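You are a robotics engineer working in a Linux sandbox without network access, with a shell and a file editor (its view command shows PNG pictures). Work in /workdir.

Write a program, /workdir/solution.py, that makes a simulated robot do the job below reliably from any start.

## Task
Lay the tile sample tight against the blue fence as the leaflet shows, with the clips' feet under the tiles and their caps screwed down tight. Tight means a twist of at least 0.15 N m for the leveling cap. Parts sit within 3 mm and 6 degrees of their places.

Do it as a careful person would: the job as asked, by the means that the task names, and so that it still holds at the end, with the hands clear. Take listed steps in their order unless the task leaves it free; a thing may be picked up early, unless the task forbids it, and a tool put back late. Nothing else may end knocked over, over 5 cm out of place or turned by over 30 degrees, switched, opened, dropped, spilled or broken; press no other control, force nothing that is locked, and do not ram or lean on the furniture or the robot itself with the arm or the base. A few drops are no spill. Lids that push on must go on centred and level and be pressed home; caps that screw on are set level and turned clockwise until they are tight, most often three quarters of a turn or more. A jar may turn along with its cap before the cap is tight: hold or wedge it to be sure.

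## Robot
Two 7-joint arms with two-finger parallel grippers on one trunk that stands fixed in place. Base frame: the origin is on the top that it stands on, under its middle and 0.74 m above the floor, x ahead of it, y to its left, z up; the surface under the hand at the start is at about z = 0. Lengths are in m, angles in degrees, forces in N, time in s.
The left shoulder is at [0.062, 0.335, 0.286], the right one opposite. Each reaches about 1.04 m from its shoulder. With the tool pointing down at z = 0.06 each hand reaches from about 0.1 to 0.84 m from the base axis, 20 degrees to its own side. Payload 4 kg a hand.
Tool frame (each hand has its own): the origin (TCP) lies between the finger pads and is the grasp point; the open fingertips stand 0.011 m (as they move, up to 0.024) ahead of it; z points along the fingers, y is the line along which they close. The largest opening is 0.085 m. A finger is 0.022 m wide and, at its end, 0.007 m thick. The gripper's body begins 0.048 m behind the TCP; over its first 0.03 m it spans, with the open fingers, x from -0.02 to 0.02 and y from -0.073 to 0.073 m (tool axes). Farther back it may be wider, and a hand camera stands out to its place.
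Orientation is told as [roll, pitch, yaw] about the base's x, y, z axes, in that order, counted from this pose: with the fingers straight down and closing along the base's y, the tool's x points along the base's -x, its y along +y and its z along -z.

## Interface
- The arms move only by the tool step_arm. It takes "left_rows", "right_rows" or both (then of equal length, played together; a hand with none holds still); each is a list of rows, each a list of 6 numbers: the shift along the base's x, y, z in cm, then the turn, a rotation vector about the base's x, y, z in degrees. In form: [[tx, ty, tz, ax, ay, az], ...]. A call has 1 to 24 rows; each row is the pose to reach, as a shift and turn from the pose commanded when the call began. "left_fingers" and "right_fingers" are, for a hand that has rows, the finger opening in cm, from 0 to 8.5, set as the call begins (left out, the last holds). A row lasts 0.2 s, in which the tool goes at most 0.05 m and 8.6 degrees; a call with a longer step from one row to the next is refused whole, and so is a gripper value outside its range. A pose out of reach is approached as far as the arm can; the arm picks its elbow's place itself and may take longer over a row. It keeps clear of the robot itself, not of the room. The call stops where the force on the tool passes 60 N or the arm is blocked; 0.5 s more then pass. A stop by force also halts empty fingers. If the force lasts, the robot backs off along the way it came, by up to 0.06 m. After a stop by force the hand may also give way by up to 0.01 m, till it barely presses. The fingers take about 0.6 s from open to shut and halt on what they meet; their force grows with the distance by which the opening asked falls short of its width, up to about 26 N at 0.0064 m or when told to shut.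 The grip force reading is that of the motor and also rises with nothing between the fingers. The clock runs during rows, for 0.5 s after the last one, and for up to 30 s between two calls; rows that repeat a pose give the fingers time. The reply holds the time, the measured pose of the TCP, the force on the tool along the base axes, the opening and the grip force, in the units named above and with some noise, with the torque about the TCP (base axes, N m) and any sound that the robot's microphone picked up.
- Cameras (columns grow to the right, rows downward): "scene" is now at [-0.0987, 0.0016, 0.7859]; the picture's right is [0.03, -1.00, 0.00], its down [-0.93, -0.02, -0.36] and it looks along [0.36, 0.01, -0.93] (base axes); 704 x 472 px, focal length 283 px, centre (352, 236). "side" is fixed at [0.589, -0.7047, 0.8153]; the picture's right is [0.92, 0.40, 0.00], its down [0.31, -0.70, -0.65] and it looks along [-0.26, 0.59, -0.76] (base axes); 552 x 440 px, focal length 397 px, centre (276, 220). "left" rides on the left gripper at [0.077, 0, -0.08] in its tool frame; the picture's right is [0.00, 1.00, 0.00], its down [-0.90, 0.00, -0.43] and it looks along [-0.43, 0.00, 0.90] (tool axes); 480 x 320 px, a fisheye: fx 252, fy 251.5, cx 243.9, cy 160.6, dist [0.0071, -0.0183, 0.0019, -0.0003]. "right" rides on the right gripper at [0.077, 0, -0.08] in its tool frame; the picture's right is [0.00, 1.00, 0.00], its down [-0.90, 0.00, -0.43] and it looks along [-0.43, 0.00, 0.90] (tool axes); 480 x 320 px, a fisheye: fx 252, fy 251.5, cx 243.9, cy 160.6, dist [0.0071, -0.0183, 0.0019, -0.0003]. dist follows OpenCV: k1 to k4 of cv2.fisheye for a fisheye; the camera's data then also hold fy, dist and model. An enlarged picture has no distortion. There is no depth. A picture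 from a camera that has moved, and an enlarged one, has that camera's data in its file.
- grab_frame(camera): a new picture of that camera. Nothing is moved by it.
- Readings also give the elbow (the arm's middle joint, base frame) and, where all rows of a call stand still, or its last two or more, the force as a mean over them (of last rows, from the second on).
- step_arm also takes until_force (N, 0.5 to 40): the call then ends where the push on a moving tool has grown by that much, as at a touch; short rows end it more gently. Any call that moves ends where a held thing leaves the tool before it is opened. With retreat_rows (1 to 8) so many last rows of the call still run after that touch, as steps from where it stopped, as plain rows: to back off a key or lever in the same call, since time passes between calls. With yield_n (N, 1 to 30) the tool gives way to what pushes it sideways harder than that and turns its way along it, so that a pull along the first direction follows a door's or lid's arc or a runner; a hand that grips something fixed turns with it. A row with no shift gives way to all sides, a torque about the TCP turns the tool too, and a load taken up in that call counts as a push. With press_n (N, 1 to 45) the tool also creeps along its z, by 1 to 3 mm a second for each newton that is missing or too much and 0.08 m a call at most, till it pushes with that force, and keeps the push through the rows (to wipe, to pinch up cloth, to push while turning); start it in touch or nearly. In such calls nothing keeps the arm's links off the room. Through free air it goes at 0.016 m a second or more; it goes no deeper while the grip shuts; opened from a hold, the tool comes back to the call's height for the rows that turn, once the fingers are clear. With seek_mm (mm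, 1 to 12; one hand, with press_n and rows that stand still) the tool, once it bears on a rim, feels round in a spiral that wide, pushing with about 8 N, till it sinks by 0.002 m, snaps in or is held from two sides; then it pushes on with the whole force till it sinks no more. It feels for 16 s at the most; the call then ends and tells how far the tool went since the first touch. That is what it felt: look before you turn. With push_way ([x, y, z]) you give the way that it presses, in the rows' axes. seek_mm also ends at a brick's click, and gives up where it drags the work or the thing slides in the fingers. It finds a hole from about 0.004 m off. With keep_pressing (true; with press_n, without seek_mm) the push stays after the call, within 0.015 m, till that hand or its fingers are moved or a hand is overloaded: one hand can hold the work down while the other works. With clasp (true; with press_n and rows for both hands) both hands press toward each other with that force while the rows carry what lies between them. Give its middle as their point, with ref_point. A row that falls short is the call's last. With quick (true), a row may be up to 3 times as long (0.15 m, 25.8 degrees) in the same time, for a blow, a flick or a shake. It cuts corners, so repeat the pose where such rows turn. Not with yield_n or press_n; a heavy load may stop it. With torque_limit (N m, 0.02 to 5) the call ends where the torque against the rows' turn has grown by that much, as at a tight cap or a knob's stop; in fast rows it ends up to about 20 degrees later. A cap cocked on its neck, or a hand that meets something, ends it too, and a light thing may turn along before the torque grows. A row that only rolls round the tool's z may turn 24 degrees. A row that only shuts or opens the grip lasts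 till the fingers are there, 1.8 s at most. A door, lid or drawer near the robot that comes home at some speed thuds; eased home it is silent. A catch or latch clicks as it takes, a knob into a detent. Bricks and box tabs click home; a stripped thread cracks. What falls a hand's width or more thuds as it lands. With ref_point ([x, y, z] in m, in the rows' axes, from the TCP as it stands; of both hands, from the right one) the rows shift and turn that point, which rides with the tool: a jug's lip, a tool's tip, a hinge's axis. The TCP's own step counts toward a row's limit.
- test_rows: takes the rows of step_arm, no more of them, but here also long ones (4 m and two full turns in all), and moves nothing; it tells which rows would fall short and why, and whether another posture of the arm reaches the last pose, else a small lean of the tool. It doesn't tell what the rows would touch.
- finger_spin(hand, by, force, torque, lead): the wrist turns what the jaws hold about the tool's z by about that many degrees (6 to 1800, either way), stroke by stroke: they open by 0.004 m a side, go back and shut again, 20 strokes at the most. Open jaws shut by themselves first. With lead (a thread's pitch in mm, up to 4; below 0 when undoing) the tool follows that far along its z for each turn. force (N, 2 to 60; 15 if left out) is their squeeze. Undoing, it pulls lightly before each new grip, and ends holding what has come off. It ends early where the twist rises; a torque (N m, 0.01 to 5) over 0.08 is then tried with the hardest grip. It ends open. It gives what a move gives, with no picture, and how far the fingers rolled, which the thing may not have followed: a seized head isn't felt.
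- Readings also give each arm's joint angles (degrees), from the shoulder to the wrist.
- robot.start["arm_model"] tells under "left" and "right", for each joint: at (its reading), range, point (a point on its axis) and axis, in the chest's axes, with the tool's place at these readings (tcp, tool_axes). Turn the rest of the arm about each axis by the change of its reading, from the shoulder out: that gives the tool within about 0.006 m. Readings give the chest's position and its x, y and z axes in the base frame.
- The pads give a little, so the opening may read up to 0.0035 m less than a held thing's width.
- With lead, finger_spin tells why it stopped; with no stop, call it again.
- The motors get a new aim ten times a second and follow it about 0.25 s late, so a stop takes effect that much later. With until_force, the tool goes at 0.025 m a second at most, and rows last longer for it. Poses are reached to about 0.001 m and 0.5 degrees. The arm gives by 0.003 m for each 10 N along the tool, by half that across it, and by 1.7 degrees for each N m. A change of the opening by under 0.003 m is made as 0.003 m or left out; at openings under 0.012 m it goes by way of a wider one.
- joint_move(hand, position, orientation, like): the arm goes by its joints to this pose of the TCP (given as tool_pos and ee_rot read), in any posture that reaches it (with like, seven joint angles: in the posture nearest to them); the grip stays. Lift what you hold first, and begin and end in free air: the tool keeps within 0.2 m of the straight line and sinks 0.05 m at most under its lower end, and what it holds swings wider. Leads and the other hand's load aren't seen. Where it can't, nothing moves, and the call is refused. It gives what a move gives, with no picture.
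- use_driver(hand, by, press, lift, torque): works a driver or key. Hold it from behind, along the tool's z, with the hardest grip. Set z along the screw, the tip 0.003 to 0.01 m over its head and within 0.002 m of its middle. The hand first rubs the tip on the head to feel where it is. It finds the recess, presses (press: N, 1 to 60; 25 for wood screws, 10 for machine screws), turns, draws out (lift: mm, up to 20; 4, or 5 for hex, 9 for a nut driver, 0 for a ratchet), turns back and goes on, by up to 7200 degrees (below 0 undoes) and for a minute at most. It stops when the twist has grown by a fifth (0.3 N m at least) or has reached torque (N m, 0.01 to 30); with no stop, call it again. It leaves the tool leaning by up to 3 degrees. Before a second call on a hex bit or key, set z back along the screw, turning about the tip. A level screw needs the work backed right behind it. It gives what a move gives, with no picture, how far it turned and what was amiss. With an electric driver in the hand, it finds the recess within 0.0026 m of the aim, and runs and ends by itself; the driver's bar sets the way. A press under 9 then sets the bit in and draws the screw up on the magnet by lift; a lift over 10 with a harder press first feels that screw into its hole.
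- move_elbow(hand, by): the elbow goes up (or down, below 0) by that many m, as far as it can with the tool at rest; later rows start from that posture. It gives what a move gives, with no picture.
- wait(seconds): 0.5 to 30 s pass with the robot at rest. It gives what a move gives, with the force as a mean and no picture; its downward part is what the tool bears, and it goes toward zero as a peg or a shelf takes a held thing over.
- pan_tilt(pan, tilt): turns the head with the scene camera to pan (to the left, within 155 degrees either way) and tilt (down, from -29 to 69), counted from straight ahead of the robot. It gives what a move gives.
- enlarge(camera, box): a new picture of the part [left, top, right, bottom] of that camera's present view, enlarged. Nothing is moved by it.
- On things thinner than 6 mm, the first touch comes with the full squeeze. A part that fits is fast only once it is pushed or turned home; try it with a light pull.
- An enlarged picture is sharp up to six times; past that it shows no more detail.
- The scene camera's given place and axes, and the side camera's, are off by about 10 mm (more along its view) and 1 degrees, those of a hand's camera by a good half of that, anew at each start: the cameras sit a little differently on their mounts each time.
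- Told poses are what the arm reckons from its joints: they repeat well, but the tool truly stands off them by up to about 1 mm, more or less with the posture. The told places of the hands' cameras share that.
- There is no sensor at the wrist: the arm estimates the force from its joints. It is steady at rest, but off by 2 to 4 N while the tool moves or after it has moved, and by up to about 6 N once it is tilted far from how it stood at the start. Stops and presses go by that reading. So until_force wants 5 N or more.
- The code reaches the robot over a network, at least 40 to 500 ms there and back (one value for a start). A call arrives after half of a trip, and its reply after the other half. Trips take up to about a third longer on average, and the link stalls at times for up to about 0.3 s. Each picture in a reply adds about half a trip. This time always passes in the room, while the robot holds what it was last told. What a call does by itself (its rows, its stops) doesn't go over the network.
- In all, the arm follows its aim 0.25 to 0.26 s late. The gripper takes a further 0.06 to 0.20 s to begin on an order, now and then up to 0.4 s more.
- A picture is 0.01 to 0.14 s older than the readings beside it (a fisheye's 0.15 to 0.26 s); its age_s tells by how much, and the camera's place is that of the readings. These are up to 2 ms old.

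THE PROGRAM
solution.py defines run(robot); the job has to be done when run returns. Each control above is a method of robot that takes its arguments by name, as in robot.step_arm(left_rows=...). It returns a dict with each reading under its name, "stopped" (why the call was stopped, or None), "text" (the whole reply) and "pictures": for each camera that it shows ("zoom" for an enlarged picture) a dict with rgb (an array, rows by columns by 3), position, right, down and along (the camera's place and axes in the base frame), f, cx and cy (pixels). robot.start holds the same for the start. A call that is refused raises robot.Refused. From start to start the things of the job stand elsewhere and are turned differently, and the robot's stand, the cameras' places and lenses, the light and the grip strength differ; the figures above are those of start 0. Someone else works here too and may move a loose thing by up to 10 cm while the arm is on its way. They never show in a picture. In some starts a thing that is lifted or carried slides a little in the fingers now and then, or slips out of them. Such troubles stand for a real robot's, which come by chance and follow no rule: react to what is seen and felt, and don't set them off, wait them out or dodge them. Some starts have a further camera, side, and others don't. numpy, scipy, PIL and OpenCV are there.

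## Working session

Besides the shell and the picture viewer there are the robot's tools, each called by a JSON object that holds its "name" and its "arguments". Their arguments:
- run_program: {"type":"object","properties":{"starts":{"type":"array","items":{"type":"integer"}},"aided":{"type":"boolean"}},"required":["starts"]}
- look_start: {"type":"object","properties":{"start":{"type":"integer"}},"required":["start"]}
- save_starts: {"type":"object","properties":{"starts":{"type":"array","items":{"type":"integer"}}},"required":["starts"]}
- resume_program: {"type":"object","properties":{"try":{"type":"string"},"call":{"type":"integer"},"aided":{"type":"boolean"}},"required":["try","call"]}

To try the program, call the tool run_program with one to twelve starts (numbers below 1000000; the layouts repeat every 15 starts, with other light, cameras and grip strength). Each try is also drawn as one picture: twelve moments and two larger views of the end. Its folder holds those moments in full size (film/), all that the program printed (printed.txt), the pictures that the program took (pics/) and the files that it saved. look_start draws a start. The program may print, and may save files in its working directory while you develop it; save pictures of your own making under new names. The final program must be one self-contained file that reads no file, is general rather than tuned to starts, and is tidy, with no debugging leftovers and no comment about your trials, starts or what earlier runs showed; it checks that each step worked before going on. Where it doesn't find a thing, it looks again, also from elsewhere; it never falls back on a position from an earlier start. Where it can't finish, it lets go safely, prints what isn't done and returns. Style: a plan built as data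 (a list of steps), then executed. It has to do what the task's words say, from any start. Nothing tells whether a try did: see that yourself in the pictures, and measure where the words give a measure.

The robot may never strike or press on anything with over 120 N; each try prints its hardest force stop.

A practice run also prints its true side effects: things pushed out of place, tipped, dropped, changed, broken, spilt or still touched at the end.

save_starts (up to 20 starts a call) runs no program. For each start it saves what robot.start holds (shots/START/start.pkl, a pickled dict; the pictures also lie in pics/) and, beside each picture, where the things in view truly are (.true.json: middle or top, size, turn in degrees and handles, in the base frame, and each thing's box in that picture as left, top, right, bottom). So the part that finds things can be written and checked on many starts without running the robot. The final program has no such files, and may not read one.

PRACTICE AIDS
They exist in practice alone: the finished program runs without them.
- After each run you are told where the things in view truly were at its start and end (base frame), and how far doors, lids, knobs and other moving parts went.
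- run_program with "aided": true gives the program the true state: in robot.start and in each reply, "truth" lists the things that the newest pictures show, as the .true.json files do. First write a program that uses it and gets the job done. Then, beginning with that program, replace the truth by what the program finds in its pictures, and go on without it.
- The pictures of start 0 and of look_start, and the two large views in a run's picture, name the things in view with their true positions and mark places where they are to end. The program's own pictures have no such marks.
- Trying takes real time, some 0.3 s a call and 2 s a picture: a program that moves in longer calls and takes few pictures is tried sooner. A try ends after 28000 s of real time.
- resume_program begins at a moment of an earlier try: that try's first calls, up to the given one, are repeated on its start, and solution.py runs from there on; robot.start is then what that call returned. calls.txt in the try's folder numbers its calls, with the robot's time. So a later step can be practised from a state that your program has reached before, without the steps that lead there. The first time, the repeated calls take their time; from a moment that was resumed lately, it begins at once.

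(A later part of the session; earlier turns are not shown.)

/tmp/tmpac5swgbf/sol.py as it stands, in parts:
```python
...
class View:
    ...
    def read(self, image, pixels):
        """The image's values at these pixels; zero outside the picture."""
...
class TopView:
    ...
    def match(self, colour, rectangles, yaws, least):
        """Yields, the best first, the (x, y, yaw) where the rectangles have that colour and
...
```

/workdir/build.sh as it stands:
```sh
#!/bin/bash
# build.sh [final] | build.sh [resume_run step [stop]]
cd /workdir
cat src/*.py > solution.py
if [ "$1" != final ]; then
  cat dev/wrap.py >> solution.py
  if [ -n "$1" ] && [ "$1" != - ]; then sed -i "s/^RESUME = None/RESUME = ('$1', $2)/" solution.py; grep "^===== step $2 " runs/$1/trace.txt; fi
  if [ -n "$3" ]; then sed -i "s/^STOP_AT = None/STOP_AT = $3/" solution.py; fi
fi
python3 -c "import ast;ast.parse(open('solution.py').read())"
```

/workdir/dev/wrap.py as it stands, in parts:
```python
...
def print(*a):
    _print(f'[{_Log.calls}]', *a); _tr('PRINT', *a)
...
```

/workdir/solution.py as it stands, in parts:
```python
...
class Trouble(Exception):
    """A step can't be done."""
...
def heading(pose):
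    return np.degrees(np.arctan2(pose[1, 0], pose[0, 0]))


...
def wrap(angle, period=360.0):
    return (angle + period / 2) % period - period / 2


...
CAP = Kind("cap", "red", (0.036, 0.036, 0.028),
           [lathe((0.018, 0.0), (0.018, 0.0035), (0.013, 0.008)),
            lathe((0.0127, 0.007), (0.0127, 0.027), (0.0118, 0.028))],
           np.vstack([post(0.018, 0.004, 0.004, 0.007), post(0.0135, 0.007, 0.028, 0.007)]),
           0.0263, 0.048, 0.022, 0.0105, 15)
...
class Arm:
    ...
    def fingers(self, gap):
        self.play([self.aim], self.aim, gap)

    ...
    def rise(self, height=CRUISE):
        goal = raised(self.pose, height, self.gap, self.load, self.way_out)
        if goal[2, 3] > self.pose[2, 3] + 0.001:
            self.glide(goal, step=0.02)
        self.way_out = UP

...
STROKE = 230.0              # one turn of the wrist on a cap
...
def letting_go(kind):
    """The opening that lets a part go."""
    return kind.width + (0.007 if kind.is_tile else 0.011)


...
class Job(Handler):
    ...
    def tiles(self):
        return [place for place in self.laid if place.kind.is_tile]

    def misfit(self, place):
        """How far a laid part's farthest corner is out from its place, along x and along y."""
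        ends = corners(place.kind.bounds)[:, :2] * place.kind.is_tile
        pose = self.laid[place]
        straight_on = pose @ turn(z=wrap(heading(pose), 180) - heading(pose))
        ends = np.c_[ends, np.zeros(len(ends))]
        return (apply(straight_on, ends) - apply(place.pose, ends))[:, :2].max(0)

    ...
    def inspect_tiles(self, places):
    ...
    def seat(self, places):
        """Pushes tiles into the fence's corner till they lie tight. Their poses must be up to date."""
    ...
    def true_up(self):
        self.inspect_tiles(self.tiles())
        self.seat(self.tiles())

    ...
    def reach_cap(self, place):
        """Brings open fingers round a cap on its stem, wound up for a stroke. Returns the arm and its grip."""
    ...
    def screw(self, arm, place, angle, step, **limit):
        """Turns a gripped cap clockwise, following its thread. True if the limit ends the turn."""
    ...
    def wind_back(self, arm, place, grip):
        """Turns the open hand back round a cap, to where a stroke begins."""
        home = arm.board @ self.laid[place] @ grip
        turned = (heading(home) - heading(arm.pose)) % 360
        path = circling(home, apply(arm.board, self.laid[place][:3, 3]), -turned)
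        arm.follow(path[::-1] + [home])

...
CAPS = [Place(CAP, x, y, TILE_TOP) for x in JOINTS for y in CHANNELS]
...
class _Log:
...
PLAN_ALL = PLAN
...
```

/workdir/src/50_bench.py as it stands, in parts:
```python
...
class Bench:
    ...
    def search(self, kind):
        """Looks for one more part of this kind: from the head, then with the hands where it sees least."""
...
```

```bash
cd /workdir && cat > dev/tr.py <<'E'
import sys,re,glob
run=glob.glob(f'/workdir/runs/{int(sys.argv[1]):03d}_*')[0]
a,b=int(sys.argv[2]),int(sys.argv[3]); pat=sys.argv[4] if len(sys.argv)>4 else ''
cur=0
for l in open(run+'/trace.txt'):
    m=re.match(r'(\d+) ',l)
    if m: cur=int(m[1])
    if a<=cur<=b and re.search(pat,l) and 'laid [' not in l and 'enlarge' not in l and 'grab_frame' not in l:
        l=re.sub(r'(\w+>)+(\w+>\w+) ',r'\2 ',l); l=l.replace("'",'').replace(', ',',').replace('right_','').replace('left_','')
        l=re.sub(r'\[(-?0\.\d+),(-?0\.\d+),(-?0\.\d+)\] \[',lambda m:'[%.1f,%.1f,%.1f] ['%tuple(1000*float(x) for x in m.groups()),l,1)
        if '-q' not in sys.argv: l=re.sub(r' q \[.*?\]','',l)
        print(l.rstrip()[:190])
E
python3 dev/tr.py 22 316 345; python3 dev/tr.py 22 445 530
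```

```text
316 494s R lower>bear 6 {until_force: 6.0} [431.9,-492.3,33.9] [0.0,0.1,132.7] F [0.5,0.9,-0.5] Tz 0.04 g 0.0484
317 495s R take>fingers 1 {fingers: 0} [431.9,-492.2,34.0] [0.0,0.1,132.7] F [0.6,1.0,-0.3] Tz 0.04 g 0.026
318 497s R glide>follow 5  [431.9,-492.1,106.1] [0.0,0.2,132.7] F [0.9,0.2,-2.7] Tz -0.09 g 0.026
320 503s R travel>follow 24  [399.4,-121.1,105.9] [0.2,0.2,-62.1] F [-0.5,-0.9,-2.1] Tz 0.05 g 0.026
321 505s R travel>follow 8  [367.3,4.4,105.4] [-0.1,-0.1,-15.2] F [0.7,0.3,-2.1] Tz -0.06 g 0.026
    fit cap agree 0.98 sight 0.53 moved [-100.0,100.0,-0.0] [-0.0,-0.0,0.0] err [0.1,-0.2,0.4] yaw -13.3 tilt 0.2/0
    fit cap agree 1.00 sight 0.52 moved [-100.0,100.0,-200.0] [-0.2,-0.7,0.0] err [0.1,-0.2,0.3] yaw -13.3 tilt 0.9/0
    fit clip agree 0.83 sight 1.00 moved [900.0,200.0,0.0] [0.0,0.0,-0.0] err [0.4,-0.7,0.0] yaw -0.8 tilt 0.0/0
323 506s R glide>follow 2  [338.9,11.4,106.6] [-0.1,0.1,-14.9] F [1.1,0.2,-0.4] Tz 0.02 g 0.026
324 507s R glide>follow 2  [338.1,11.5,96.1] [-0.2,0.1,-14.9] F [0.1,-0.4,-1.1] Tz 0.04 g 0.026
325 509s R lower>bear 7 {until_force: 6.0} [338.6,12.4,68.6] [-0.1,0.0,-14.9] F [-1.3,0.3,0.7] Tz 0.02 g 0.026
326 513s R start_cap>screw 11  [336.8,13.2,67.1] [0.4,0.0,114.5] F [-3.5,-0.8,2.0] Tz -0.03 g 0.026
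327 514s R start_cap>fingers 1 {fingers: 3.73} [336.8,13.3,67.2] [0.4,0.0,114.4] F [-0.4,0.8,-1.7] Tz -0.01 g 0.0372
328 516s R glide>follow 3  [337.1,13.1,93.1] [0.4,0.0,114.9] F [-1.0,1.1,-2.0] Tz -0.12 g 0.0372
329 518s R route>mend_posture 0 {hand: right,by: 0.2} [337.4,13.1,93.1] [0.3,0.0,114.9] F [-0.5,1.2,-1.9] Tz -0.03 g 0.0372
331 524s R travel>follow 24 {fingers: 3.73} [336.5,12.7,94.6] [-0.2,0.0,-78.9] F [0.6,-0.4,-1.6] Tz 0.04 g 0.0372
332 526s R travel>follow 11 {fingers: 3.73} [337.1,12.2,95.1] [0.0,0.0,-10.2] F [-0.3,0.7,-1.1] Tz 0.1 g 0.0372
    fit cap agree 0.98 sight 1.00 moved [-100.0,-100.0,-100.0] [0.0,0.0,0.0] err [0.3,0.2,0.4] yaw 37.9 tilt 0.0/0
334 528s R glide>follow 2  [337.0,12.4,89.8] [0.0,0.0,-10.3] F [1.3,0.0,-0.9] Tz 0.17 g 0.0372
335 530s R lower>bear 6 {until_force: 6.0} [336.8,12.0,66.8] [-0.2,0.1,-9.8] F [1.0,-0.9,-2.6] Tz 0.14 g 0.0372
336 531s R put_on_cap>fingers 1 {fingers: 0} [336.8,12.0,67.7] [-0.1,0.1,-9.9] F [0.8,-1.1,-1.7] Tz 0.07 g 0.0267
337 535s R put_on_cap>screw 11 {torque_limit: 0.35} [337.0,12.4,66.0] [-0.4,-0.1,119.8] F [-1.1,0.5,1.1] Tz -0.04 g 0.0267
338 536s R put_on_cap>fingers 1 {fingers: 3.73} [336.9,12.1,64.7] [-0.3,0.0,119.8] F [0.2,0.7,-1.2] Tz -0.01 g 0.0379
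339 540s R wind_back>follow 13  [337.2,12.4,66.0] [0.0,0.2,-9.9] F [0.5,0.3,-2.5] Tz -0.01 g 0.0379
340 541s R put_on_cap>fingers 1 {fingers: 0} [337.1,12.5,65.9] [0.0,0.2,-10.0] F [0.7,0.5,-2.3] Tz -0.01 g 0.0265
341 545s R put_on_cap>screw 11 {torque_limit: 0.35} [337.0,12.3,64.5] [0.2,-0.1,120.1] F [-2.1,-0.6,-1.7] Tz 0.09 g 0.0265
342 546s R put_on_cap>fingers 1 {fingers: 3.73} [337.0,12.4,64.5] [-0.3,0.1,120.3] F [0.1,-0.6,-1.9] Tz 0.07 g 0.0377
343 550s R wind_back>follow 13  [337.7,12.6,64.5] [0.1,-0.1,-10.0] F [0.6,0.7,-1.7] Tz 0.08 g 0.0377
344 552s R put_on_cap>fingers 1 {fingers: 0} [337.6,12.7,64.7] [0.1,-0.1,-10.1] F [0.6,0.7,-1.8] Tz 0.08 g 0.026
345 555s R put_on_cap>screw 11 {torque_limit: 0.35} [336.9,12.7,63.4] [0.2,0.0,119.5] F [-2.9,-0.5,-1.3] Tz 0.04 g 0.026
    fit cap agree 0.98 sight 1.00 moved [0.0,-800.0,0.0] [0.0,0.0,-5.3] err [0.2,-0.4,0.0] yaw -13.6 tilt 0.0/0
446 760s L lower>bear 6 {until_force: 6.0} [249.6,-322.0,33.2] [-0.1,-0.1,177.7] F [-1.5,-1.2,1.4] Tz 0.13 g 0.0484
447 762s L take>fingers 1 {fingers: 0} [249.8,-321.9,33.8] [-0.1,-0.1,177.7] F [-1.6,-1.1,1.7] Tz 0.14 g 0.0267
448 763s L glide>follow 5  [249.5,-321.6,105.3] [-0.1,-0.1,177.7] F [-1.0,-1.1,-1.0] Tz -0.08 g 0.0267
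450 766s L travel>follow 8  [263.1,-134.6,105.1] [-0.1,0.0,-135.0] F [-1.7,-1.3,0.3] Tz 0.06 g 0.0267
    fit cap agree 0.98 sight 0.51 moved [100.0,-300.0,-0.0] [-0.0,0.0,0.0] err [-0.3,0.6,0.9] yaw -8.1 tilt 0.1/0
    fit cap agree 0.98 sight 0.51 moved [300.0,-100.0,-0.0] [-1.8,1.8,0.0] err [-0.2,0.8,0.9] yaw -8.1 tilt 2.4/0
    fit clip agree 0.85 sight 1.00 moved [-700.0,-100.0,0.0] [0.0,0.0,0.0] err [-0.2,0.3,0.0] yaw -0.3 tilt 0.0/0
452 767s L glide>follow 2  [283.0,-112.4,104.8] [0.2,0.1,-134.9] F [-2.8,-1.5,1.3] Tz 0.09 g 0.0267
453 768s L glide>follow 2  [282.8,-112.9,95.4] [0.2,0.1,-134.9] F [-1.9,-0.3,0.1] Tz 0.26 g 0.0267
454 770s L lower>bear 7 {until_force: 6.0} [283.4,-112.8,68.6] [0.1,0.0,-134.9] F [-1.2,-1.4,3.2] Tz 0.15 g 0.0267
455 774s L start_cap>screw 11  [284.7,-113.0,67.0] [0.1,0.2,-5.1] F [-2.5,1.6,2.8] Tz -0.01 g 0.0267
456 776s L start_cap>fingers 1 {fingers: 3.73} [284.7,-112.9,67.1] [0.0,0.2,-5.3] F [-2.0,-1.2,-1.5] Tz -0.04 g 0.0377
457 777s L glide>follow 3  [284.7,-113.2,92.6] [0.0,0.2,-4.8] F [-3.0,0.3,-0.8] Tz -0.25 g 0.0377
458 780s L route>mend_posture 0 {hand: left,by: 0.2} [284.5,-113.3,92.6] [0.0,0.2,-4.8] F [-2.4,-0.1,-0.8] Tz -0.08 g 0.0377
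460 785s L travel>follow 24 {fingers: 3.73} [284.0,-113.0,94.4] [-0.1,-0.2,159.8] F [0.6,-0.8,1.4] Tz 0.07 g 0.0377
461 788s L travel>follow 12 {fingers: 3.73} [284.1,-113.1,94.6] [0.1,-0.1,-124.9] F [-0.9,-2.4,0.6] Tz 0.04 g 0.0377
    fit cap agree 0.96 sight 1.00 moved [-500.0,-300.0,-300.0] [0.0,0.0,-0.0] err [-0.6,-0.0,0.1] yaw 42.1 tilt 0.0/0
463 790s L glide>follow 2  [283.0,-112.3,89.9] [0.1,-0.1,-124.9] F [-1.6,-1.5,1.7] Tz 0.13 g 0.0377
464 791s L glide>follow 2  [283.1,-112.3,90.0] [0.1,-0.1,-124.9] F [-1.6,-1.5,1.8] Tz 0.15 g 0.0377
465 793s L lower>bear 6 {until_force: 6.0} [283.4,-112.9,67.0] [0.1,-0.1,-124.9] F [-2.3,-1.6,-0.4] Tz 0.07 g 0.0377
466 794s L put_on_cap>fingers 1 {fingers: 0} [283.4,-113.0,67.3] [0.1,-0.1,-124.9] F [-2.3,-1.7,0.1] Tz 0.08 g 0.026
467 798s L put_on_cap>screw 11 {torque_limit: 0.35} [283.0,-113.6,65.8] [0.1,0.0,4.9] F [-3.8,0.9,1.8] Tz 0.05 g 0.026
468 799s L put_on_cap>fingers 1 {fingers: 3.73} [284.2,-113.3,64.6] [-0.4,0.0,5.0] F [-1.7,-1.1,0.3] Tz 0.02 g 0.0368
469 803s L wind_back>follow 13  [283.0,-113.1,65.7] [0.0,-0.2,-124.9] F [-2.7,-2.1,1.2] Tz -0.04 g 0.0368
470 804s L put_on_cap>fingers 1 {fingers: 0} [283.1,-113.0,65.7] [0.0,-0.2,-124.9] F [-2.7,-2.3,1.2] Tz -0.06 g 0.0267
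471 808s L put_on_cap>screw 11 {torque_limit: 0.35} [283.4,-113.0,64.3] [0.2,-0.2,5.2] F [-1.8,0.9,1.0] Tz -0.01 g 0.0267
472 810s L put_on_cap>fingers 1 {fingers: 3.73} [283.4,-113.0,64.1] [0.2,-0.2,5.3] F [-1.4,-0.7,0.6] Tz -0.02 g 0.0377
473 814s L wind_back>follow 13  [283.1,-113.5,64.0] [0.0,-0.2,-125.0] F [-1.6,-0.9,-0.2] Tz -0.01 g 0.0377
474 815s L put_on_cap>fingers 1 {fingers: 0} [283.3,-113.2,64.8] [0.0,-0.2,-125.1] F [-1.8,-0.5,0.8] Tz -0.05 g 0.0267
475 819s L put_on_cap>screw 11 {torque_limit: 0.35} [282.8,-113.1,63.5] [0.1,0.0,4.7] F [-2.1,-0.7,1.4] Tz 0.02 g 0.0267
476 820s L put_on_cap>fingers 1 {fingers: 3.73} [283.2,-112.9,62.2] [0.1,0.1,4.8] F [-1.3,-1.7,-1.3] Tz 0.06 g 0.0377
477 824s L wind_back>follow 13  [283.2,-112.9,63.2] [-0.1,-0.2,-124.8] F [-2.3,-0.7,1.0] Tz -0.09 g 0.0377
478 826s L put_on_cap>fingers 1 {fingers: 0} [283.2,-113.0,63.1] [-0.1,-0.2,-124.9] F [-2.3,-0.7,1.2] Tz -0.07 g 0.026
479 831s L put_on_cap>screw 11 {torque_limit: 0.35} [283.1,-113.3,61.5] [0.1,0.1,5.0] F [-2.8,0.4,3.3] Tz -0.04 g 0.026
480 832s L put_on_cap>fingers 1 {fingers: 3.73} [283.1,-113.3,60.4] [0.1,0.1,5.2] F [-1.7,-1.9,1.3] Tz 0.01 g 0.0368
481 833s L glide>follow 3  [283.6,-113.1,95.1] [0.1,0.1,5.2] F [-2.4,-1.7,-0.6] Tz -0.11 g 0.0368
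===== step 14 screw a cap tight call 481 t 833 real 434
482 835s L route>mend_posture 0 {hand: left,by: 0.2} [283.4,-113.1,95.0] [0.1,0.1,5.2] F [-1.1,0.2,-0.3] Tz -0.06 g 0.0368
484 837s L travel>follow 4 {fingers: 7.0} [340.6,-50.0,150.5] [-0.3,-0.2,0.0] F [-3.8,-1.6,-0.4] Tz -0.25 g 0.07
    fit green tile agree 0.98 sight 0.86 moved [-700.0,-100.0,0.0] [0.0,0.0,0.4] err [-0.2,-0.3,0.5] yaw 0.4 tilt 0.0/0
    fit green tile agree 0.98 sight 0.86 moved [100.0,100.0,0.0] [0.0,0.0,-0.1] err [0.3,-0.0,0.5] yaw -0.0 tilt 0.0/0
    fit cream tile agree 0.84 sight 0.66 moved [-400.0,-100.0,0.0] [0.0,0.0,-0.1] err [-1.1,0.4,0.5] yaw 0.0 tilt 0.0/0
    fit green tile agree 1.00 sight 0.87 moved [-1.4,0.1,0.0] [0.0,0.0,-0.1] err [0.6,-0.4,0.5] yaw 0.0 tilt 0.0/0
    fit green tile agree 0.98 sight 0.86 moved [-2.5,0.4,0.0] [0.0,0.0,-0.7] err [0.7,0.1,0.5] yaw 0.3 tilt 0.0/0
487 840s L travel>follow 9 {fingers: 7.0} [214.0,12.3,46.5] [0.0,0.1,0.1] F [-1.8,-0.9,1.0] Tz 0.04 g 0.07
488 841s L lower>bear 3 {until_force: 6.0} [214.0,12.3,34.5] [0.0,0.1,0.1] F [-3.1,-2.7,0.5] Tz 0.19 g 0.07
489 843s L shove>bear 3 {until_force: 20} [222.6,11.8,35.0] [0.0,0.3,0.0] F [-6.9,-3.4,1.2] Tz -0.02 g 0.07
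490 844s L shove>bear 1  [220.7,11.9,34.7] [0.0,0.1,0.1] F [-0.1,-1.8,0.1] Tz -0.02 g 0.07
492 847s L travel>follow 13 {fingers: 7.0} [212.1,-111.7,46.8] [0.0,0.1,0.1] F [-1.5,-1.0,-0.3] Tz -0.07 g 0.07
493 848s L lower>bear 4 {until_force: 6.0} [212.0,-112.0,34.0] [0.0,0.1,0.1] F [-1.1,-1.1,0.9] Tz 0.09 g 0.07
494 850s L shove>bear 4 {until_force: 20} [222.6,-111.8,34.6] [0.0,0.3,0.0] F [-6.8,0.7,1.6] Tz -0.05 g 0.07
495 851s L shove>bear 1  [220.8,-111.6,34.3] [0.0,0.1,0.1] F [-0.8,-0.1,0.9] Tz -0.05 g 0.07
497 854s L travel>follow 9 {fingers: 7.0} [340.3,-50.3,150.3] [-0.1,0.1,0.1] F [-2.7,1.5,-0.3] Tz -0.2 g 0.07
    fit green tile agree 0.98 sight 0.86 moved [100.0,-0.0,0.0] [0.0,0.0,-0.1] err [-0.1,-0.3,0.5] yaw 0.3 tilt 0.0/0
    fit green tile agree 1.00 sight 0.86 moved [0.0,-100.0,0.0] [0.0,0.0,0.2] err [0.3,-0.1,0.5] yaw 0.1 tilt 0.0/0
    fit cream tile agree 1.00 sight 0.66 moved [700.0,-200.0,0.0] [0.0,0.0,0.1] err [-0.4,0.2,0.5] yaw 0.1 tilt 0.0/0
    fit green tile agree 1.00 sight 0.87 moved [-800.0,0.0,0.0] [0.0,0.0,0.2] err [-0.0,-0.4,0.5] yaw 0.3 tilt 0.0/0
    fit green tile agree 1.00 sight 0.84 moved [-600.0,0.0,0.0] [0.0,0.0,-0.1] err [0.3,0.2,0.5] yaw 0.0 tilt 0.0/0
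500 860s L travel>follow 24 {fingers: 3.73} [339.1,-8.0,112.8] [-0.1,-0.1,167.3] F [0.1,-1.6,2.0] Tz 0.1 g 0.0368
501 863s L travel>follow 13 {fingers: 3.73} [336.7,12.9,94.2] [0.3,-0.2,-109.9] F [-1.1,-2.6,1.9] Tz -0.04 g 0.0368
    fit cap agree 0.97 sight 1.00 moved [200.0,0.0,-400.0] [0.0,0.0,0.0] err [0.4,-0.3,0.4] yaw 49.1 tilt 0.0/0
503 864s L glide>follow 2  [336.9,12.8,84.2] [-0.1,0.0,-109.9] F [-1.8,-0.7,1.2] Tz -0.04 g 0.0368
504 866s L lower>bear 6 {until_force: 6.0} [336.7,12.9,61.3] [-0.2,0.1,-109.9] F [-2.1,-0.7,0.5] Tz 0.12 g 0.0368
505 867s L tighten>fingers 1 {fingers: 0} [337.2,12.7,61.8] [-0.2,0.0,-109.9] F [-4.3,-0.8,0.6] Tz 0.0 g 0.0256
506 873s L tighten>screw 24 {torque_limit: 0.21} [337.1,12.4,61.5] [-0.1,-0.3,173.1] F [-3.6,-1.1,1.6] Tz 0.04 g 0.0256
507 874s L tighten>fingers 1 {fingers: 3.73} [337.0,12.5,60.1] [-0.2,0.2,173.1] F [-0.6,-0.1,0.8] Tz 0.05 g 0.0368
508 875s L tighten>fingers 1 {fingers: 0} [337.0,12.5,60.2] [-0.2,0.2,173.1] F [-0.6,0.0,1.1] Tz 0.04 g 0.026
509 880s L tighten>screw 24 {torque_limit: 0.21} [336.9,12.6,59.8] [0.2,0.0,96.0] F [-3.4,1.2,-0.2] Tz 0.07 g 0.026
510 882s L tighten>fingers 1 {fingers: 3.73} [337.3,12.7,59.8] [-0.4,0.0,96.0] F [-0.7,1.6,0.8] Tz -0.01 g 0.0368
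511 883s L tighten>fingers 1 {fingers: 0} [337.0,12.6,60.1] [-0.3,0.0,96.0] F [-2.0,1.4,1.9] Tz -0.02 g 0.026
512 889s L tighten>screw 24 {torque_limit: 0.21} [336.6,13.0,59.7] [-0.3,0.4,20.0] F [-4.2,-0.1,-0.5] Tz -0.04 g 0.026
513 890s L tighten>fingers 1 {fingers: 3.73} [337.7,12.6,59.9] [-0.2,0.1,20.0] F [-2.4,0.1,0.2] Tz -0.11 g 0.0372
514 894s L wind_back>follow 13  [337.4,12.6,60.2] [0.0,-0.2,-109.9] F [-2.6,-0.3,0.4] Tz 0.02 g 0.0372
515 895s L tighten>fingers 1 {fingers: 0} [337.0,12.7,60.2] [-0.1,-0.2,-110.0] F [-3.8,-1.4,0.4] Tz 0.01 g 0.0267
516 902s L tighten>screw 24 {torque_limit: 0.21} [336.8,12.7,60.2] [0.1,-0.1,173.2] F [-2.9,1.0,2.7] Tz 0.1 g 0.0267
517 903s L tighten>fingers 1 {fingers: 3.73} [336.8,12.8,60.1] [0.1,-0.1,173.1] F [-1.5,0.6,-1.0] Tz -0.08 g 0.0377
518 904s L tighten>fingers 1 {fingers: 0} [336.8,12.7,60.1] [0.1,-0.1,173.1] F [-1.6,0.6,-0.8] Tz -0.07 g 0.0267
519 906s L tighten>screw 24 {torque_limit: 0.21} [337.2,12.6,60.1] [0.1,0.0,167.6] F [-3.5,-0.5,1.1] Tz 0.05 g 0.0265 stopped in row 3 (left hand): the torque grew by the amount asked; the c
520 907s L tighten>fingers 1 {fingers: 3.73} [337.2,12.6,60.0] [0.1,0.0,167.6] F [-3.4,-0.5,0.7] Tz 0.02 g 0.0377
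521 908s L tighten>fingers 1 {fingers: 0} [337.2,12.6,60.0] [0.1,0.0,167.6] F [-3.4,-0.5,0.9] Tz 0.0 g 0.0265
522 911s L tighten>screw 24 {torque_limit: 0.21} [336.9,12.6,60.0] [0.0,0.0,153.8] F [-1.0,0.7,1.6] Tz -0.18 g 0.026 stopped in row 5 (left hand): the torque grew by the amount asked; the co
523 912s L tighten>fingers 1 {fingers: 3.73} [336.9,12.6,60.0] [0.0,0.0,153.9] F [-1.3,0.6,0.5] Tz -0.08 g 0.0368
524 914s L tighten>fingers 1 {fingers: 0} [336.9,12.6,60.0] [0.0,0.0,153.9] F [-1.4,0.9,1.2] Tz -0.05 g 0.026
525 915s L tighten>screw 24 {torque_limit: 0.21} [336.9,12.5,60.0] [0.0,0.0,149.6] F [-3.6,1.1,1.8] Tz -0.25 g 0.0256 stopped in row 3 (left hand): the torque grew by the amount asked; the c
526 916s L tighten>fingers 1 {fingers: 3.73} [336.9,12.5,60.0] [0.0,0.0,150.2] F [-2.9,0.4,-0.5] Tz -0.1 g 0.0368
527 917s L tighten>fingers 1 {fingers: 0} [336.8,12.5,60.0] [0.0,0.0,150.2] F [-3.0,0.5,0.5] Tz -0.15 g 0.0256
528 918s L tighten>screw 24 {torque_limit: 0.21} [336.8,12.4,60.0] [0.0,0.0,149.3] F [-4.1,0.0,1.0] Tz -0.11 g 0.0256 stopped in row 2 (left hand): the torque grew by the amount asked; the c
529 920s L tighten>fingers 1 {fingers: 3.73} [336.8,12.5,59.9] [0.0,0.0,149.8] F [-3.5,-0.9,-0.7] Tz -0.11 g 0.0368
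530 921s L tighten>fingers 1 {fingers: 0} [336.7,12.5,59.9] [0.0,0.0,149.8] F [-3.4,-1.2,-0.7] Tz -0.17 g 0.0256/workdir/dev/tr.py:10: DeprecationWarning: 'count' is passed as positional argument
  l=re.sub(r'\[(-?0\.\d+),(-?0\.\d+),(-?0\.\d+)\] \[',lambda m:'[%.1f,%.1f,%.1f] ['%tuple(1000*float(x) for x in m.groups()),l,1)
/workdir/dev/tr.py:10: DeprecationWarning: 'count' is passed as positional argument
  l=re.sub(r'\[(-?0\.\d+),(-?0\.\d+),(-?0\.\d+)\] \[',lambda m:'[%.1f,%.1f,%.1f] ['%tuple(1000*float(x) for x in m.groups()),l,1)
```

```bash
cd /workdir && python3 - <<'E'
s=open('dev/tr.py').read()
s=s.replace("l=re.sub(r'\\[(-?0","l=l if ' fit ' in l else re.sub(r'\\[(-?0").replace(",l,1)",",l,count=1)").replace("print(l.rstrip()[:190])","print(re.sub(r'stopped in row (\\d+) \\(\\w+ hand\\): (.{30}).*',r'STOP\\1 \\2',l.rstrip())[:190])")
open('dev/tr.py','w').write(s)
E
grep -m1 "torque grew" runs/022_start0/trace.txt | cut -c200-600; python3 dev/tr.py 22 531 553 | cut -c1-170;  python3 dev/tr.py 22 554 660 "fit|screw" | cut -c1-150 | tail -42; grep -h "screw\|Tz\|torque" runs/01[0-6]_start0/printed.txt | head -5 | cut -c1-200
```

```text
orque grew by the amount asked; the commanded pose is now the measured one 
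531 922s L tighten>screw 24 {torque_limit: 0.21} [336.7,12.4,59.9] [0.0,0.0,148.6] F [-1.6,-1.1,-0.5] Tz -0.36 g 0.0256 STOP2 the torque grew by the amount 
532 923s L tighten>fingers 1 {fingers: 3.73} [336.8,12.5,59.8] [0.0,0.0,149.1] F [-2.1,-0.3,-0.4] Tz -0.09 g 0.0368
533 924s L tighten>fingers 1 {fingers: 0} [336.7,12.4,59.8] [0.0,0.0,149.1] F [-2.6,-0.1,0.0] Tz -0.03 g 0.0256
534 925s L tighten>screw 24 {torque_limit: 0.21} [336.8,12.3,59.8] [0.0,0.1,147.2] F [-3.3,-1.1,0.2] Tz -0.42 g 0.0256 STOP2 the torque grew by the amount 
535 926s L tighten>fingers 1 {fingers: 3.73} [337.0,12.8,59.4] [0.0,0.1,147.5] F [-3.6,-0.1,0.4] Tz -0.05 g 0.0368
536 927s L tighten>fingers 1 {fingers: 0} [336.9,12.6,59.5] [0.0,0.1,147.5] F [-3.6,0.3,1.8] Tz 0.06 g 0.0256
537 928s L tighten>screw 24 {torque_limit: 0.21} [336.8,12.4,59.5] [0.0,0.1,146.6] F [-4.2,0.2,1.4] Tz -0.25 g 0.0256 STOP2 the torque grew by the amount 
538 929s L tighten>fingers 1 {fingers: 3.73} [336.8,12.7,59.4] [0.1,0.1,146.7] F [-3.9,-0.4,1.2] Tz -0.11 g 0.0368
539 931s L tighten>fingers 1 {fingers: 0} [336.7,12.6,59.5] [0.1,0.1,146.7] F [-3.8,-0.7,1.0] Tz -0.21 g 0.0256
540 932s L tighten>screw 24 {torque_limit: 0.21} [336.6,12.4,59.5] [0.1,0.1,144.5] F [-2.6,-0.6,0.3] Tz -0.39 g 0.0256 STOP3 the torque grew by the amount 
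541 933s L tighten>fingers 1 {fingers: 3.73} [336.5,12.4,59.4] [0.1,0.1,145.1] F [-2.9,-0.1,0.6] Tz -0.07 g 0.0368
542 934s L tighten>fingers 1 {fingers: 0} [336.5,12.4,59.4] [0.1,0.1,145.0] F [-3.2,0.4,1.0] Tz -0.05 g 0.0256
543 935s L tighten>screw 24 {torque_limit: 0.21} [336.6,12.1,59.7] [0.1,0.1,143.2] F [-2.8,-2.0,-0.6] Tz -0.34 g 0.0256 STOP2 the torque grew by the amount 
544 936s L tighten>fingers 1 {fingers: 3.73} [336.5,12.2,59.6] [0.1,0.1,143.8] F [-4.4,-0.7,-0.6] Tz -0.11 g 0.0368
545 938s L tighten>fingers 1 {fingers: 0} [336.5,12.1,59.6] [0.1,0.1,143.8] F [-4.2,-0.2,1.6] Tz 0.01 g 0.0256
546 939s L tighten>screw 24 {torque_limit: 0.21} [336.3,11.9,59.6] [0.1,0.2,141.8] F [-2.4,0.2,1.3] Tz -0.2 g 0.0256 STOP2 the torque grew by the amount 
547 940s L tighten>fingers 1 {fingers: 3.73} [336.8,12.3,59.6] [0.1,0.2,142.4] F [-0.7,0.2,0.0] Tz -0.01 g 0.0368
548 941s L tighten>fingers 1 {fingers: 0} [336.5,12.0,59.6] [0.1,0.2,142.4] F [-1.2,-0.8,1.4] Tz -0.07 g 0.0256
549 942s L tighten>screw 24 {torque_limit: 0.21} [336.5,11.8,59.6] [0.1,0.2,140.8] F [-3.2,-0.7,2.8] Tz -0.2 g 0.0256 STOP3 the torque grew by the amount 
550 943s L tighten>fingers 1 {fingers: 3.73} [336.8,12.2,59.5] [0.1,0.2,140.8] F [-1.6,-0.4,0.8] Tz -0.07 g 0.0368
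551 944s L tighten>fingers 1 {fingers: 0} [336.7,12.0,59.6] [0.1,0.2,140.8] F [-1.6,-1.0,0.9] Tz -0.14 g 0.0256
552 945s L tighten>screw 24 {torque_limit: 0.21} [336.6,11.7,59.6] [0.1,0.2,138.8] F [-1.6,-1.1,0.0] Tz -0.11 g 0.026 STOP3 the torque grew by the amount 
553 946s L tighten>fingers 1 {fingers: 3.73} [336.9,12.0,59.6] [0.1,0.2,139.3] F [-0.8,-0.6,-1.4] Tz 0.06 g 0.0368
PRINT screw a cap tight: the cap doesnt get tight
    fit green tile agree 1.00 sight 0.86 moved [-0.4,0.1,0.0] [0.0,0.0,0.0] err [-0.1,1.0,0.5] yaw 0.2 tilt 0.0/0
    fit cream tile agree 1.00 sight 0.67 moved [-0.8,-0.2,0.0] [0.0,0.0,0.5] err [-0.2,0.1,0.5] yaw -0.4 tilt 0.0/0
    fit green tile agree 0.95 sight 0.84 moved [-2.0,0.2,0.0] [0.0,0.0,-0.1] err [-1.0,-0.2,0.5] yaw 0.2 tilt 0.0/0
    fit green tile agree 1.00 sight 0.86 moved [-2.2,0.1,0.0] [0.0,0.0,0.2] err [0.2,0.2,0.5] yaw 0.2 tilt 0.0/0
    fit green tile agree 1.00 sight 0.86 moved [0.3,-0.5,0.0] [0.0,0.0,-0.4] err [-0.9,0.0,0.5] yaw 0.2 tilt 0.0/0
    fit green tile agree 0.98 sight 0.86 moved [-0.4,-0.4,0.0] [0.0,0.0,0.1] err [-0.5,0.6,0.5] yaw 0.3 tilt 0.0/0
    fit cream tile agree 1.00 sight 0.67 moved [0.2,-0.2,0.0] [0.0,0.0,-0.3] err [-0.0,-0.1,0.5] yaw 0.4 tilt 0.0/0
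    fit green tile agree 0.97 sight 0.86 moved [-2.3,-0.2,0.0] [0.0,0.0,0.2] err [-0.5,-0.3,0.5] yaw 0.3 tilt 0.0/0
    fit green tile agree 0.98 sight 0.86 moved [-1.3,-0.1,0.0] [0.0,0.0,0.1] err [-0.3,0.2,0.5] yaw 0.2 tilt 0.0/0
    fit green tile agree 1.00 sight 0.86 moved [0.7,-0.0,0.0] [0.0,0.0,0.0] err [-0.3,0.0,0.5] yaw 0.2 tilt 0.0/0
    fit green tile agree 1.00 sight 0.86 moved [0.6,-0.1,0.0] [0.0,0.0,-0.1] err [0.1,0.5,0.5] yaw 0.2 tilt 0.0/0
    fit cream tile agree 1.00 sight 0.67 moved [0.5,0.0,0.0] [0.0,0.0,-0.1] err [0.4,-0.1,0.5] yaw 0.2 tilt 0.0/0
    fit green tile agree 1.00 sight 0.86 moved [-1.7,0.2,0.0] [0.0,0.0,0.1] err [0.1,-0.2,0.5] yaw 0.2 tilt 0.0/0
    fit green tile agree 1.00 sight 0.86 moved [-1.0,-0.0,0.0] [0.0,0.0,0.1] err [-0.0,0.1,0.5] yaw 0.2 tilt 0.0/0
    fit green tile agree 1.00 sight 0.86 moved [-0.2,0.1,0.0] [0.0,0.0,-0.1] err [-0.4,0.1,0.5] yaw 0.1 tilt 0.0/0
    fit green tile agree 0.98 sight 0.86 moved [-0.1,0.3,0.0] [0.0,0.0,0.0] err [0.1,0.8,0.5] yaw 0.2 tilt 0.0/0
    fit cream tile agree 1.00 sight 0.67 moved [-0.0,0.2,0.0] [0.0,0.0,0.1] err [0.4,0.1,0.5] yaw 0.3 tilt 0.0/0
    fit green tile agree 0.98 sight 0.86 moved [-1.6,-0.2,0.0] [0.0,0.0,0.2] err [0.2,-0.3,0.5] yaw 0.3 tilt 0.0/0
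    fit green tile agree 1.00 sight 0.86 moved [0.0,0.1,0.0] [0.0,0.0,-0.0] err [-0.0,0.2,0.5] yaw 0.1 tilt 0.0/0
    fit cap agree 0.97 sight 1.00 moved [-0.4,-0.3,-0.6] [0.0,0.0,0.0] err [-0.0,0.4,0.7] yaw 16.1 tilt 0.0/0
600 1002s L tighten>screw 24 {torque_limit: 0.21} [336.2,12.1,60.4] [0.1,0.1,-111.1] F [-2.6,-1.2,0.2] Tz -0.35 g 0.0256 STOP2 the torque grew by the 
603 1005s L tighten>screw 24 {torque_limit: 0.21} [336.0,12.3,60.4] [0.0,0.1,-111.9] F [-1.8,-0.5,2.2] Tz -0.24 g 0.0256 STOP2 the torque grew by the 
606 1008s L tighten>screw 24 {torque_limit: 0.21} [336.0,12.4,60.4] [0.0,0.1,-112.7] F [-1.8,-1.4,0.8] Tz -0.16 g 0.0256 STOP2 the torque grew by the 
609 1012s L tighten>screw 24 {torque_limit: 0.21} [336.1,12.7,60.4] [0.0,0.1,-114.4] F [-0.8,-1.8,-1.2] Tz -0.14 g 0.026 STOP3 the torque grew by the 
612 1015s L tighten>screw 24 {torque_limit: 0.21} [336.0,12.6,60.4] [0.0,0.0,-116.0] F [-2.1,-0.3,0.9] Tz 0.09 g 0.026 STOP3 the torque grew by the am
615 1018s L tighten>screw 24 {torque_limit: 0.21} [336.0,12.6,60.3] [0.0,0.0,-116.4] F [-1.8,0.4,1.0] Tz -0.21 g 0.026 STOP2 the torque grew by the am
618 1022s L tighten>screw 24 {torque_limit: 0.21} [336.0,12.6,60.4] [0.0,0.0,-116.7] F [-2.7,-0.8,0.6] Tz 0.08 g 0.026 STOP2 the torque grew by the am
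621 1025s L tighten>screw 24 {torque_limit: 0.21} [336.0,12.7,60.3] [0.1,-0.1,-117.1] F [-2.1,-0.5,1.9] Tz -0.16 g 0.026 STOP2 the torque grew by the 
624 1028s L tighten>screw 24 {torque_limit: 0.21} [335.9,13.0,60.4] [0.1,-0.1,-117.5] F [-1.3,0.4,1.6] Tz -0.19 g 0.026 STOP2 the torque grew by the a
627 1031s L tighten>screw 24 {torque_limit: 0.21} [336.0,13.1,60.4] [0.0,-0.1,-117.8] F [-2.3,1.9,-0.3] Tz -0.11 g 0.026 STOP2 the torque grew by the 
630 1035s L tighten>screw 24 {torque_limit: 0.21} [336.0,13.3,60.4] [0.0,-0.1,-117.9] F [-2.3,0.1,-0.2] Tz -0.04 g 0.026 STOP2 the torque grew by the 
633 1038s L tighten>screw 24 {torque_limit: 0.21} [336.1,13.4,60.4] [0.1,-0.1,-118.0] F [-0.4,-0.8,-0.5] Tz -0.01 g 0.026 STOP2 the torque grew by the
636 1041s L tighten>screw 24 {torque_limit: 0.21} [336.0,13.4,60.4] [0.1,-0.1,-118.6] F [-0.9,-1.9,-1.3] Tz -0.07 g 0.026 STOP2 the torque grew by the
639 1044s L tighten>screw 24 {torque_limit: 0.21} [336.1,13.3,60.4] [0.1,-0.1,-118.7] F [-0.9,-1.5,-0.2] Tz -0.05 g 0.026 STOP2 the torque grew by the
642 1048s L tighten>screw 24 {torque_limit: 0.21} [336.0,13.2,60.4] [0.1,-0.1,-119.2] F [-2.3,-1.2,-0.2] Tz -0.11 g 0.026 STOP2 the torque grew by the
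645 1051s L tighten>screw 24 {torque_limit: 0.21} [336.0,13.2,60.4] [0.0,-0.1,-119.4] F [-1.9,-2.1,1.3] Tz -0.1 g 0.026 STOP2 the torque grew by the a
PRINT screw a cap tight: the cap doesnt get tight
    fit green tile agree 1.00 sight 0.86 moved [-0.7,-0.0,0.0] [0.0,0.0,-0.6] err [-0.2,0.1,0.5] yaw 0.5 tilt 0.0/0
    fit green tile agree 1.00 sight 0.86 moved [-0.4,-0.2,0.0] [0.0,0.0,-0.2] err [-0.4,0.6,0.5] yaw 0.0 tilt 0.0/0
    fit cream tile agree 0.86 sight 0.67 moved [-1.2,0.7,0.0] [0.0,0.0,-0.4] err [0.2,0.7,0.5] yaw -0.1 tilt 0.0/0
    fit green tile agree 1.00 sight 0.86 moved [-1.2,0.2,0.0] [0.0,0.0,-0.2] err [-1.0,-0.2,0.5] yaw 0.0 tilt 0.0/0
    fit green tile agree 1.00 sight 0.86 moved [-2.7,0.1,0.0] [0.0,0.0,-0.2] err [-0.7,0.3,0.5] yaw -0.1 tilt 0.0/0
  stopped: stopped in row 2 (right hand): the torque grew by the amount asked; the commanded pose is now the measured one
['stopped in row 2 (right hand): the torque grew by the amount asked; the commanded pose is now the measured one']
grip 173.4 [0.3359, -0.1124, 0.0665] 13.4 F [0.6, -0.4, -2.2] Tz 0.0 gap 0.0267 
turn 177.0 [0.3364, -0.1121, 0.0654] 173.3 F [0.4, 0.2, -2.2] Tz -0.02 gap 0.0267 
grip 184.1 [0.3356, -0.1118, 0.0645] 13.3 F [0.9, -0.5, -1.8] Tz 0.04 gap 0.026 
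```

```bash
cd /workdir
cat > dev/exp1.py <<'E'

def _report(job, tag):
    job.inspect_tiles(job.tiles())
    T=[t for t in _Log.truth if 'clip' in t['name']]
    print(tag, 'misfit', [np.round(job.misfit(p)*1000,1).tolist() for p in job.tiles()], 'clips', [(t['centre'],t['yaw']) for t in T])
def _turn_to(self, place, goal, coarse):
    arm, grip = self.reach_cap(place); log=[]
    for _ in range(24):
        turned = (heading(arm.board @ self.laid[place] @ grip) - heading(arm.pose) + 10) % 360 - 10
        if turned > STROKE - 30:
            self.wind_back(arm, place, grip); turned = 0
        arm.fingers(0); h=heading(arm.pose); s=False
        if coarse: s=self.screw(arm, place, min(60.0, STROKE - turned), 2.5, torque_limit=0.15)
        if s or not coarse: self.screw(arm, place, 3, 1.5)
        twist = arm.twist
        arm.fingers(letting_go(CAP)); drop=twist-arm.twist
        log.append((round(wrap(h-heading(arm.pose)),1), s, round(drop,2)))
        if drop>=goal: break
    print('   ', log); arm.rise()
def _exp(self, place):
    self.true_up(); _report(self,'start')
    for p in CAPS:
        _turn_to(self,p,0.11,True); _report(self,'snug')
    self.seat(self.tiles()); _report(self,'seated')
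    for p in CAPS:
        _turn_to(self,p,0.21,False); _report(self,'tight')
    self.seat(self.tiles()); _report(self,'seated')
    raise Trouble('end')
PLAN_ALL[14].action=_exp
E
./build.sh 022_start0 14 && cat dev/exp1.py >> solution.py; sed -n '1,3p;480,482p' runs/022_start0/calls.txt
```

```text
===== step 14 screw a cap tight call 481 t 833 real 434
1 1.3 s step_arm
2 1.4 s test_rows
3 6.9 s step_arm
480 831.7 s step_arm
481 833.0 s step_arm
482 835.2 s move_elbow
```

{"name": "resume_program", "arguments": {"try": "022_start0", "call": 481, "aided": true}}

```text
start 0: the program ran to its end; ended at 1341 s after 387 calls; force stops 0; side effects: none; picture: runs/023_start0/film.png
truly, at the start (base frame, m): short green floor tile middle [0.076, 0.124, 0.005], turned -131.0 degrees; short green floor tile middle [0.235, 0.364, 0.005], turned -106.0 degrees; short green floor tile middle [0.362, 0.198, 0.005], turned -61.0 degrees; short green floor tile middle [0.378, 0.373, 0.005], turned -70.0 degrees; long cream floor tile middle [0.493, 0.304, 0.005], turned -97.0 degrees; leveling clip middle [0.07, -0.129, 0.023], turned 156.0 degrees; leveling clip middle [0.216, -0.241, 0.023], turned -148.0 degrees; leveling clip middle [0.333, -0.413, 0.023], turned -95.0 degrees; leveling clip middle [0.337, -0.501, 0.023], turned -113.0 degrees; leveling cap middle [0.331, -0.273, 0.014], turned -64.0 degrees; leveling cap middle [0.25, -0.322, 0.014], turned 96.0 degrees; leveling cap middle [0.358, -0.362, 0.014], turned -165.0 degrees; leveling cap middle [0.433, -0.493, 0.014], turned 101.0 degrees; tile leaflet middle [0.561, -0.084, 0.133], turned -86.0 degrees
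truly, at the end (base frame, m): short green floor tile middle [0.257, 0.013, 0.02], turned -90.0 degrees; short green floor tile middle [0.258, -0.112, 0.02], turned 90.0 degrees; short green floor tile middle [0.363, -0.112, 0.02], turned -90.0 degrees; short green floor tile middle [0.363, 0.013, 0.02], turned 90.0 degrees; long cream floor tile middle [0.31, -0.05, 0.02], turned 90.0 degrees; leveling clip middle [0.337, 0.012, 0.036], turned -92.0 degrees; leveling clip middle [0.284, 0.012, 0.036], turned -93.0 degrees; leveling clip middle [0.284, -0.113, 0.035], turned -90.0 degrees; leveling clip middle [0.337, -0.113, 0.035], turned -90.0 degrees; leveling cap middle [0.284, 0.012, 0.039], turned 131.0 degrees; leveling cap middle [0.284, -0.113, 0.04], turned -42.0 degrees; leveling cap middle [0.337, -0.113, 0.04], turned -129.0 degrees; leveling cap middle [0.337, 0.012, 0.039], turned -64.0 degrees; tile leaflet middle [0.561, -0.084, 0.133], turned -86.0 degrees
lse, 0.02), (np.float64(3.1), False, 0.03), (np.float64(3.3), False, 0.05), (np.float64(2.8), False, 0.04), (np.float64(3.1), False, 0.02), (np.float64(3.0), False, 0.02), (np.float64(3.1), False, 0.03), (np.float64(3.1), False, 0.04), (np.float64(3.0), False, 0.07), (np.float64(2.6), False, 0.01), (np.float64(3.1), False, 0.0), (np.float64(3.1), False, 0.03), (np.float64(3.0), False, 0.03), (np.float64(3.1), False, 0.06), (np.float64(2.8), False, 0.04), (np.float64(3.3), False, 0.04), (np.float64(2.8), False, 0.05), (np.float64(3.1), False, -0.01), (np.float64(2.8), False, 0.01)]
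[735] tight misfit [[0.0, 0.2], [0.1, -0.3], [0.4, -0.4], [2.5, -0.0], [1.5, -0.3]] clips [([0.337, 0.013, 0.036], -93.0), ([0.283, 0.013, 0.036], -93.0), ([0.284, -0.113, 0.035], -90.0), ([0.337, -0.113, 0.035], -90.0)]
[743]     [(np.float64(3.0), False, 0.32)]
[747] tight misfit [[0.2, 0.1], [-0.1, -0.5], [0.6, -0.2], [2.8, -0.1], [1.5, -0.4]] clips [([0.337, 0.012, 0.036], -93.0), ([0.283, 0.012, 0.036], -93.0), ([0.284, -0.113, 0.035], -90.0), ([0.337, -0.113, 0.035], -90.0)]
[824]     [(np.float64(2.8), False, 0.16), (np.float64(3.1), False, 0.03), (np.float64(2.9), False, 0.01), (np.float64(3.0), False, 0.02), (np.float64(2.8), False, 0.0), (np.float64(3.2), False, 0.02), (np.float64(2.9), False, 0.05), (np.float64(3.2), False, 0.01), (np.float64(3.1), False, 0.02), (np.float64(2.7), False, 0.01), (np.float64(3.2), False, 0.03), (np.float64(3.0), False, 0.0), (np.float64(2.9), False, 0.02), (np.float64(2.8), False, 0.09), (np.float64(3.0), False, 0.02), (np.float64(3.2), False, -0.05), (np.float64(2.9), False, 0.03), (np.float64(3.0), False, 0.04), (np.float64(3.1), False, -0.05), (np.float64(2.8), False, 0.05), (np.float64(3.5), False, 0.02), (np.float64(2.6), False, 0.09), (np.float64(3.1), False, -0.01), (np.float64(3.2), False, 0.01)]
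[828] tight misfit [[0.2, 0.1], [-0.1, -0.5], [0.7, -0.3], [2.6, -0.2], [1.9, -0.5]] clips [([0.337, 0.012, 0.036], -92.0), ([0.283, 0.012, 0.036], -93.0), ([0.284, -0.113, 0.035], -91.0), ([0.337, -0.113, 0.035], -90.0)]
[868] seated misfit [[-0.2, 0.4], [-0.2, -0.2], [0.5, -0.3], [1.9, -0.1], [0.9, -0.4]] clips [([0.337, 0.012, 0.036], -92.0), ([0.284, 0.012, 0.036], -93.0), ([0.284, -0.113, 0.035], -90.0), ([0.337, -0.113, 0.035], -90.0)]
[868] Could not screw a cap tight: end.
[868] Not done: screw a cap tight; screw a cap tight; screw a cap tight; screw a cap tight; check the sample and clear the hands.
calls 868 sim 1341.0 real 813
```

```bash
cd /workdir && sed 's/np.float64//g; s/False/-/g; s/True/S/g; s/, /,/g; s/((/(/g' runs/023_start0/printed.txt | cut -c1-420 | head -16
```

```text
[501] start misfit [[-0.0,0.2],[-0.6,-0.4],[0.2,-0.2],[0.8,-0.1],[0.7,-0.5]] clips [([0.337,0.013,0.035],-90.0),([0.284,0.012,0.035],-90.0),([0.284,-0.113,0.035],-90.0),([0.337,-0.113,0.035],-90.0)]
[531]     [(60.1),-,0.06),(59.7),-,-0.01),(60.0),-,-0.03),(50.6),-,0.01),(60.1),-,0.0),(31.7),S,0.1),(4.1),S,0.14)]
[535] snug misfit [[0.1,0.3],[-0.1,-0.5],[0.7,-0.4],[1.9,-0.2],[1.2,-0.5]] clips [([0.337,0.012,0.036],-93.0),([0.284,0.012,0.035],-90.0),([0.284,-0.113,0.035],-90.0),([0.337,-0.113,0.035],-90.0)]
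[545]     [(60.0),-,0.14)]
[549] snug misfit [[0.3,-0.2],[-0.1,-0.8],[1.1,-0.9],[2.5,-0.4],[1.5,-0.8]] clips [([0.336,0.012,0.036],-93.0),([0.283,0.012,0.035],-90.0),([0.284,-0.113,0.035],-90.0),([0.337,-0.113,0.035],-91.0)]
[580]     [(60.2),-,0.04),(32.4),S,0.03),(60.1),-,0.02),(59.9),-,0.0),(30.4),S,-0.01),(61.9),S,0.09),(12.9),S,0.2)]
[584] snug misfit [[0.3,0.3],[0.1,-0.3],[0.8,-0.3],[3.1,0.1],[1.8,-0.2]] clips [([0.337,0.013,0.036],-93.0),([0.283,0.013,0.036],-94.0),([0.284,-0.113,0.035],-90.0),([0.337,-0.113,0.035],-91.0)]
[597]     [(23.7),S,0.01),(59.9),-,0.11)]
[601] snug misfit [[-0.1,-0.2],[-0.2,-0.8],[0.5,-0.7],[2.8,-0.4],[1.9,-0.9]] clips [([0.337,0.013,0.036],-93.0),([0.283,0.012,0.036],-93.0),([0.284,-0.113,0.035],-91.0),([0.337,-0.113,0.035],-90.0)]
[641] seated misfit [[0.0,0.0],[-0.1,-0.7],[0.5,-0.5],[2.1,-0.2],[0.9,-0.6]] clips [([0.337,0.013,0.036],-93.0),([0.283,0.012,0.036],-93.0),([0.284,-0.113,0.035],-90.0),([0.337,-0.113,0.035],-90.0)]
[649]     [(2.9),-,0.29)]
[654] tight misfit [[-0.0,0.0],[-0.1,-0.5],[0.5,-0.5],[2.4,-0.4],[1.2,-0.8]] clips [([0.337,0.013,0.036],-93.0),([0.283,0.013,0.036],-93.0),([0.284,-0.113,0.035],-90.0),([0.337,-0.113,0.035],-90.0)]
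[731]     [(2.9),-,0.05),(3.1),-,0.03),(2.9),-,0.01),(3.1),-,0.03),(2.8),-,0.0),(3.0),-,0.02),(3.1),-,0.03),(3.3),-,0.05),(2.8),-,0.04),(3.1),-,0.02),(3.0),-,0.02),(3.1),-,0.03),(3.1),-,0.04),(3.0),-,0.07),(2.6),-,0.01),(3.1),-,0.0),(3.1),-,0.03),(3.0),-,0.03),(3.1),-,0.06),(2.8),-,0.04),(3.3),-,0.04),(2.8),-,0.05),(3.1),-,-0.01),(2.8),-,0.01)]
[735] tight misfit [[0.0,0.2],[0.1,-0.3],[0.4,-0.4],[2.5,-0.0],[1.5,-0.3]] clips [([0.337,0.013,0.036],-93.0),([0.283,0.013,0.036],-93.0),([0.284,-0.113,0.035],-90.0),([0.337,-0.113,0.035],-90.0)]
[743]     [(3.0),-,0.32)]
[747] tight misfit [[0.2,0.1],[-0.1,-0.5],[0.6,-0.2],[2.8,-0.1],[1.5,-0.4]] clips [([0.337,0.012,0.036],-93.0),([0.283,0.012,0.036],-93.0),([0.284,-0.113,0.035],-90.0),([0.337,-0.113,0.035],-90.0)]
```

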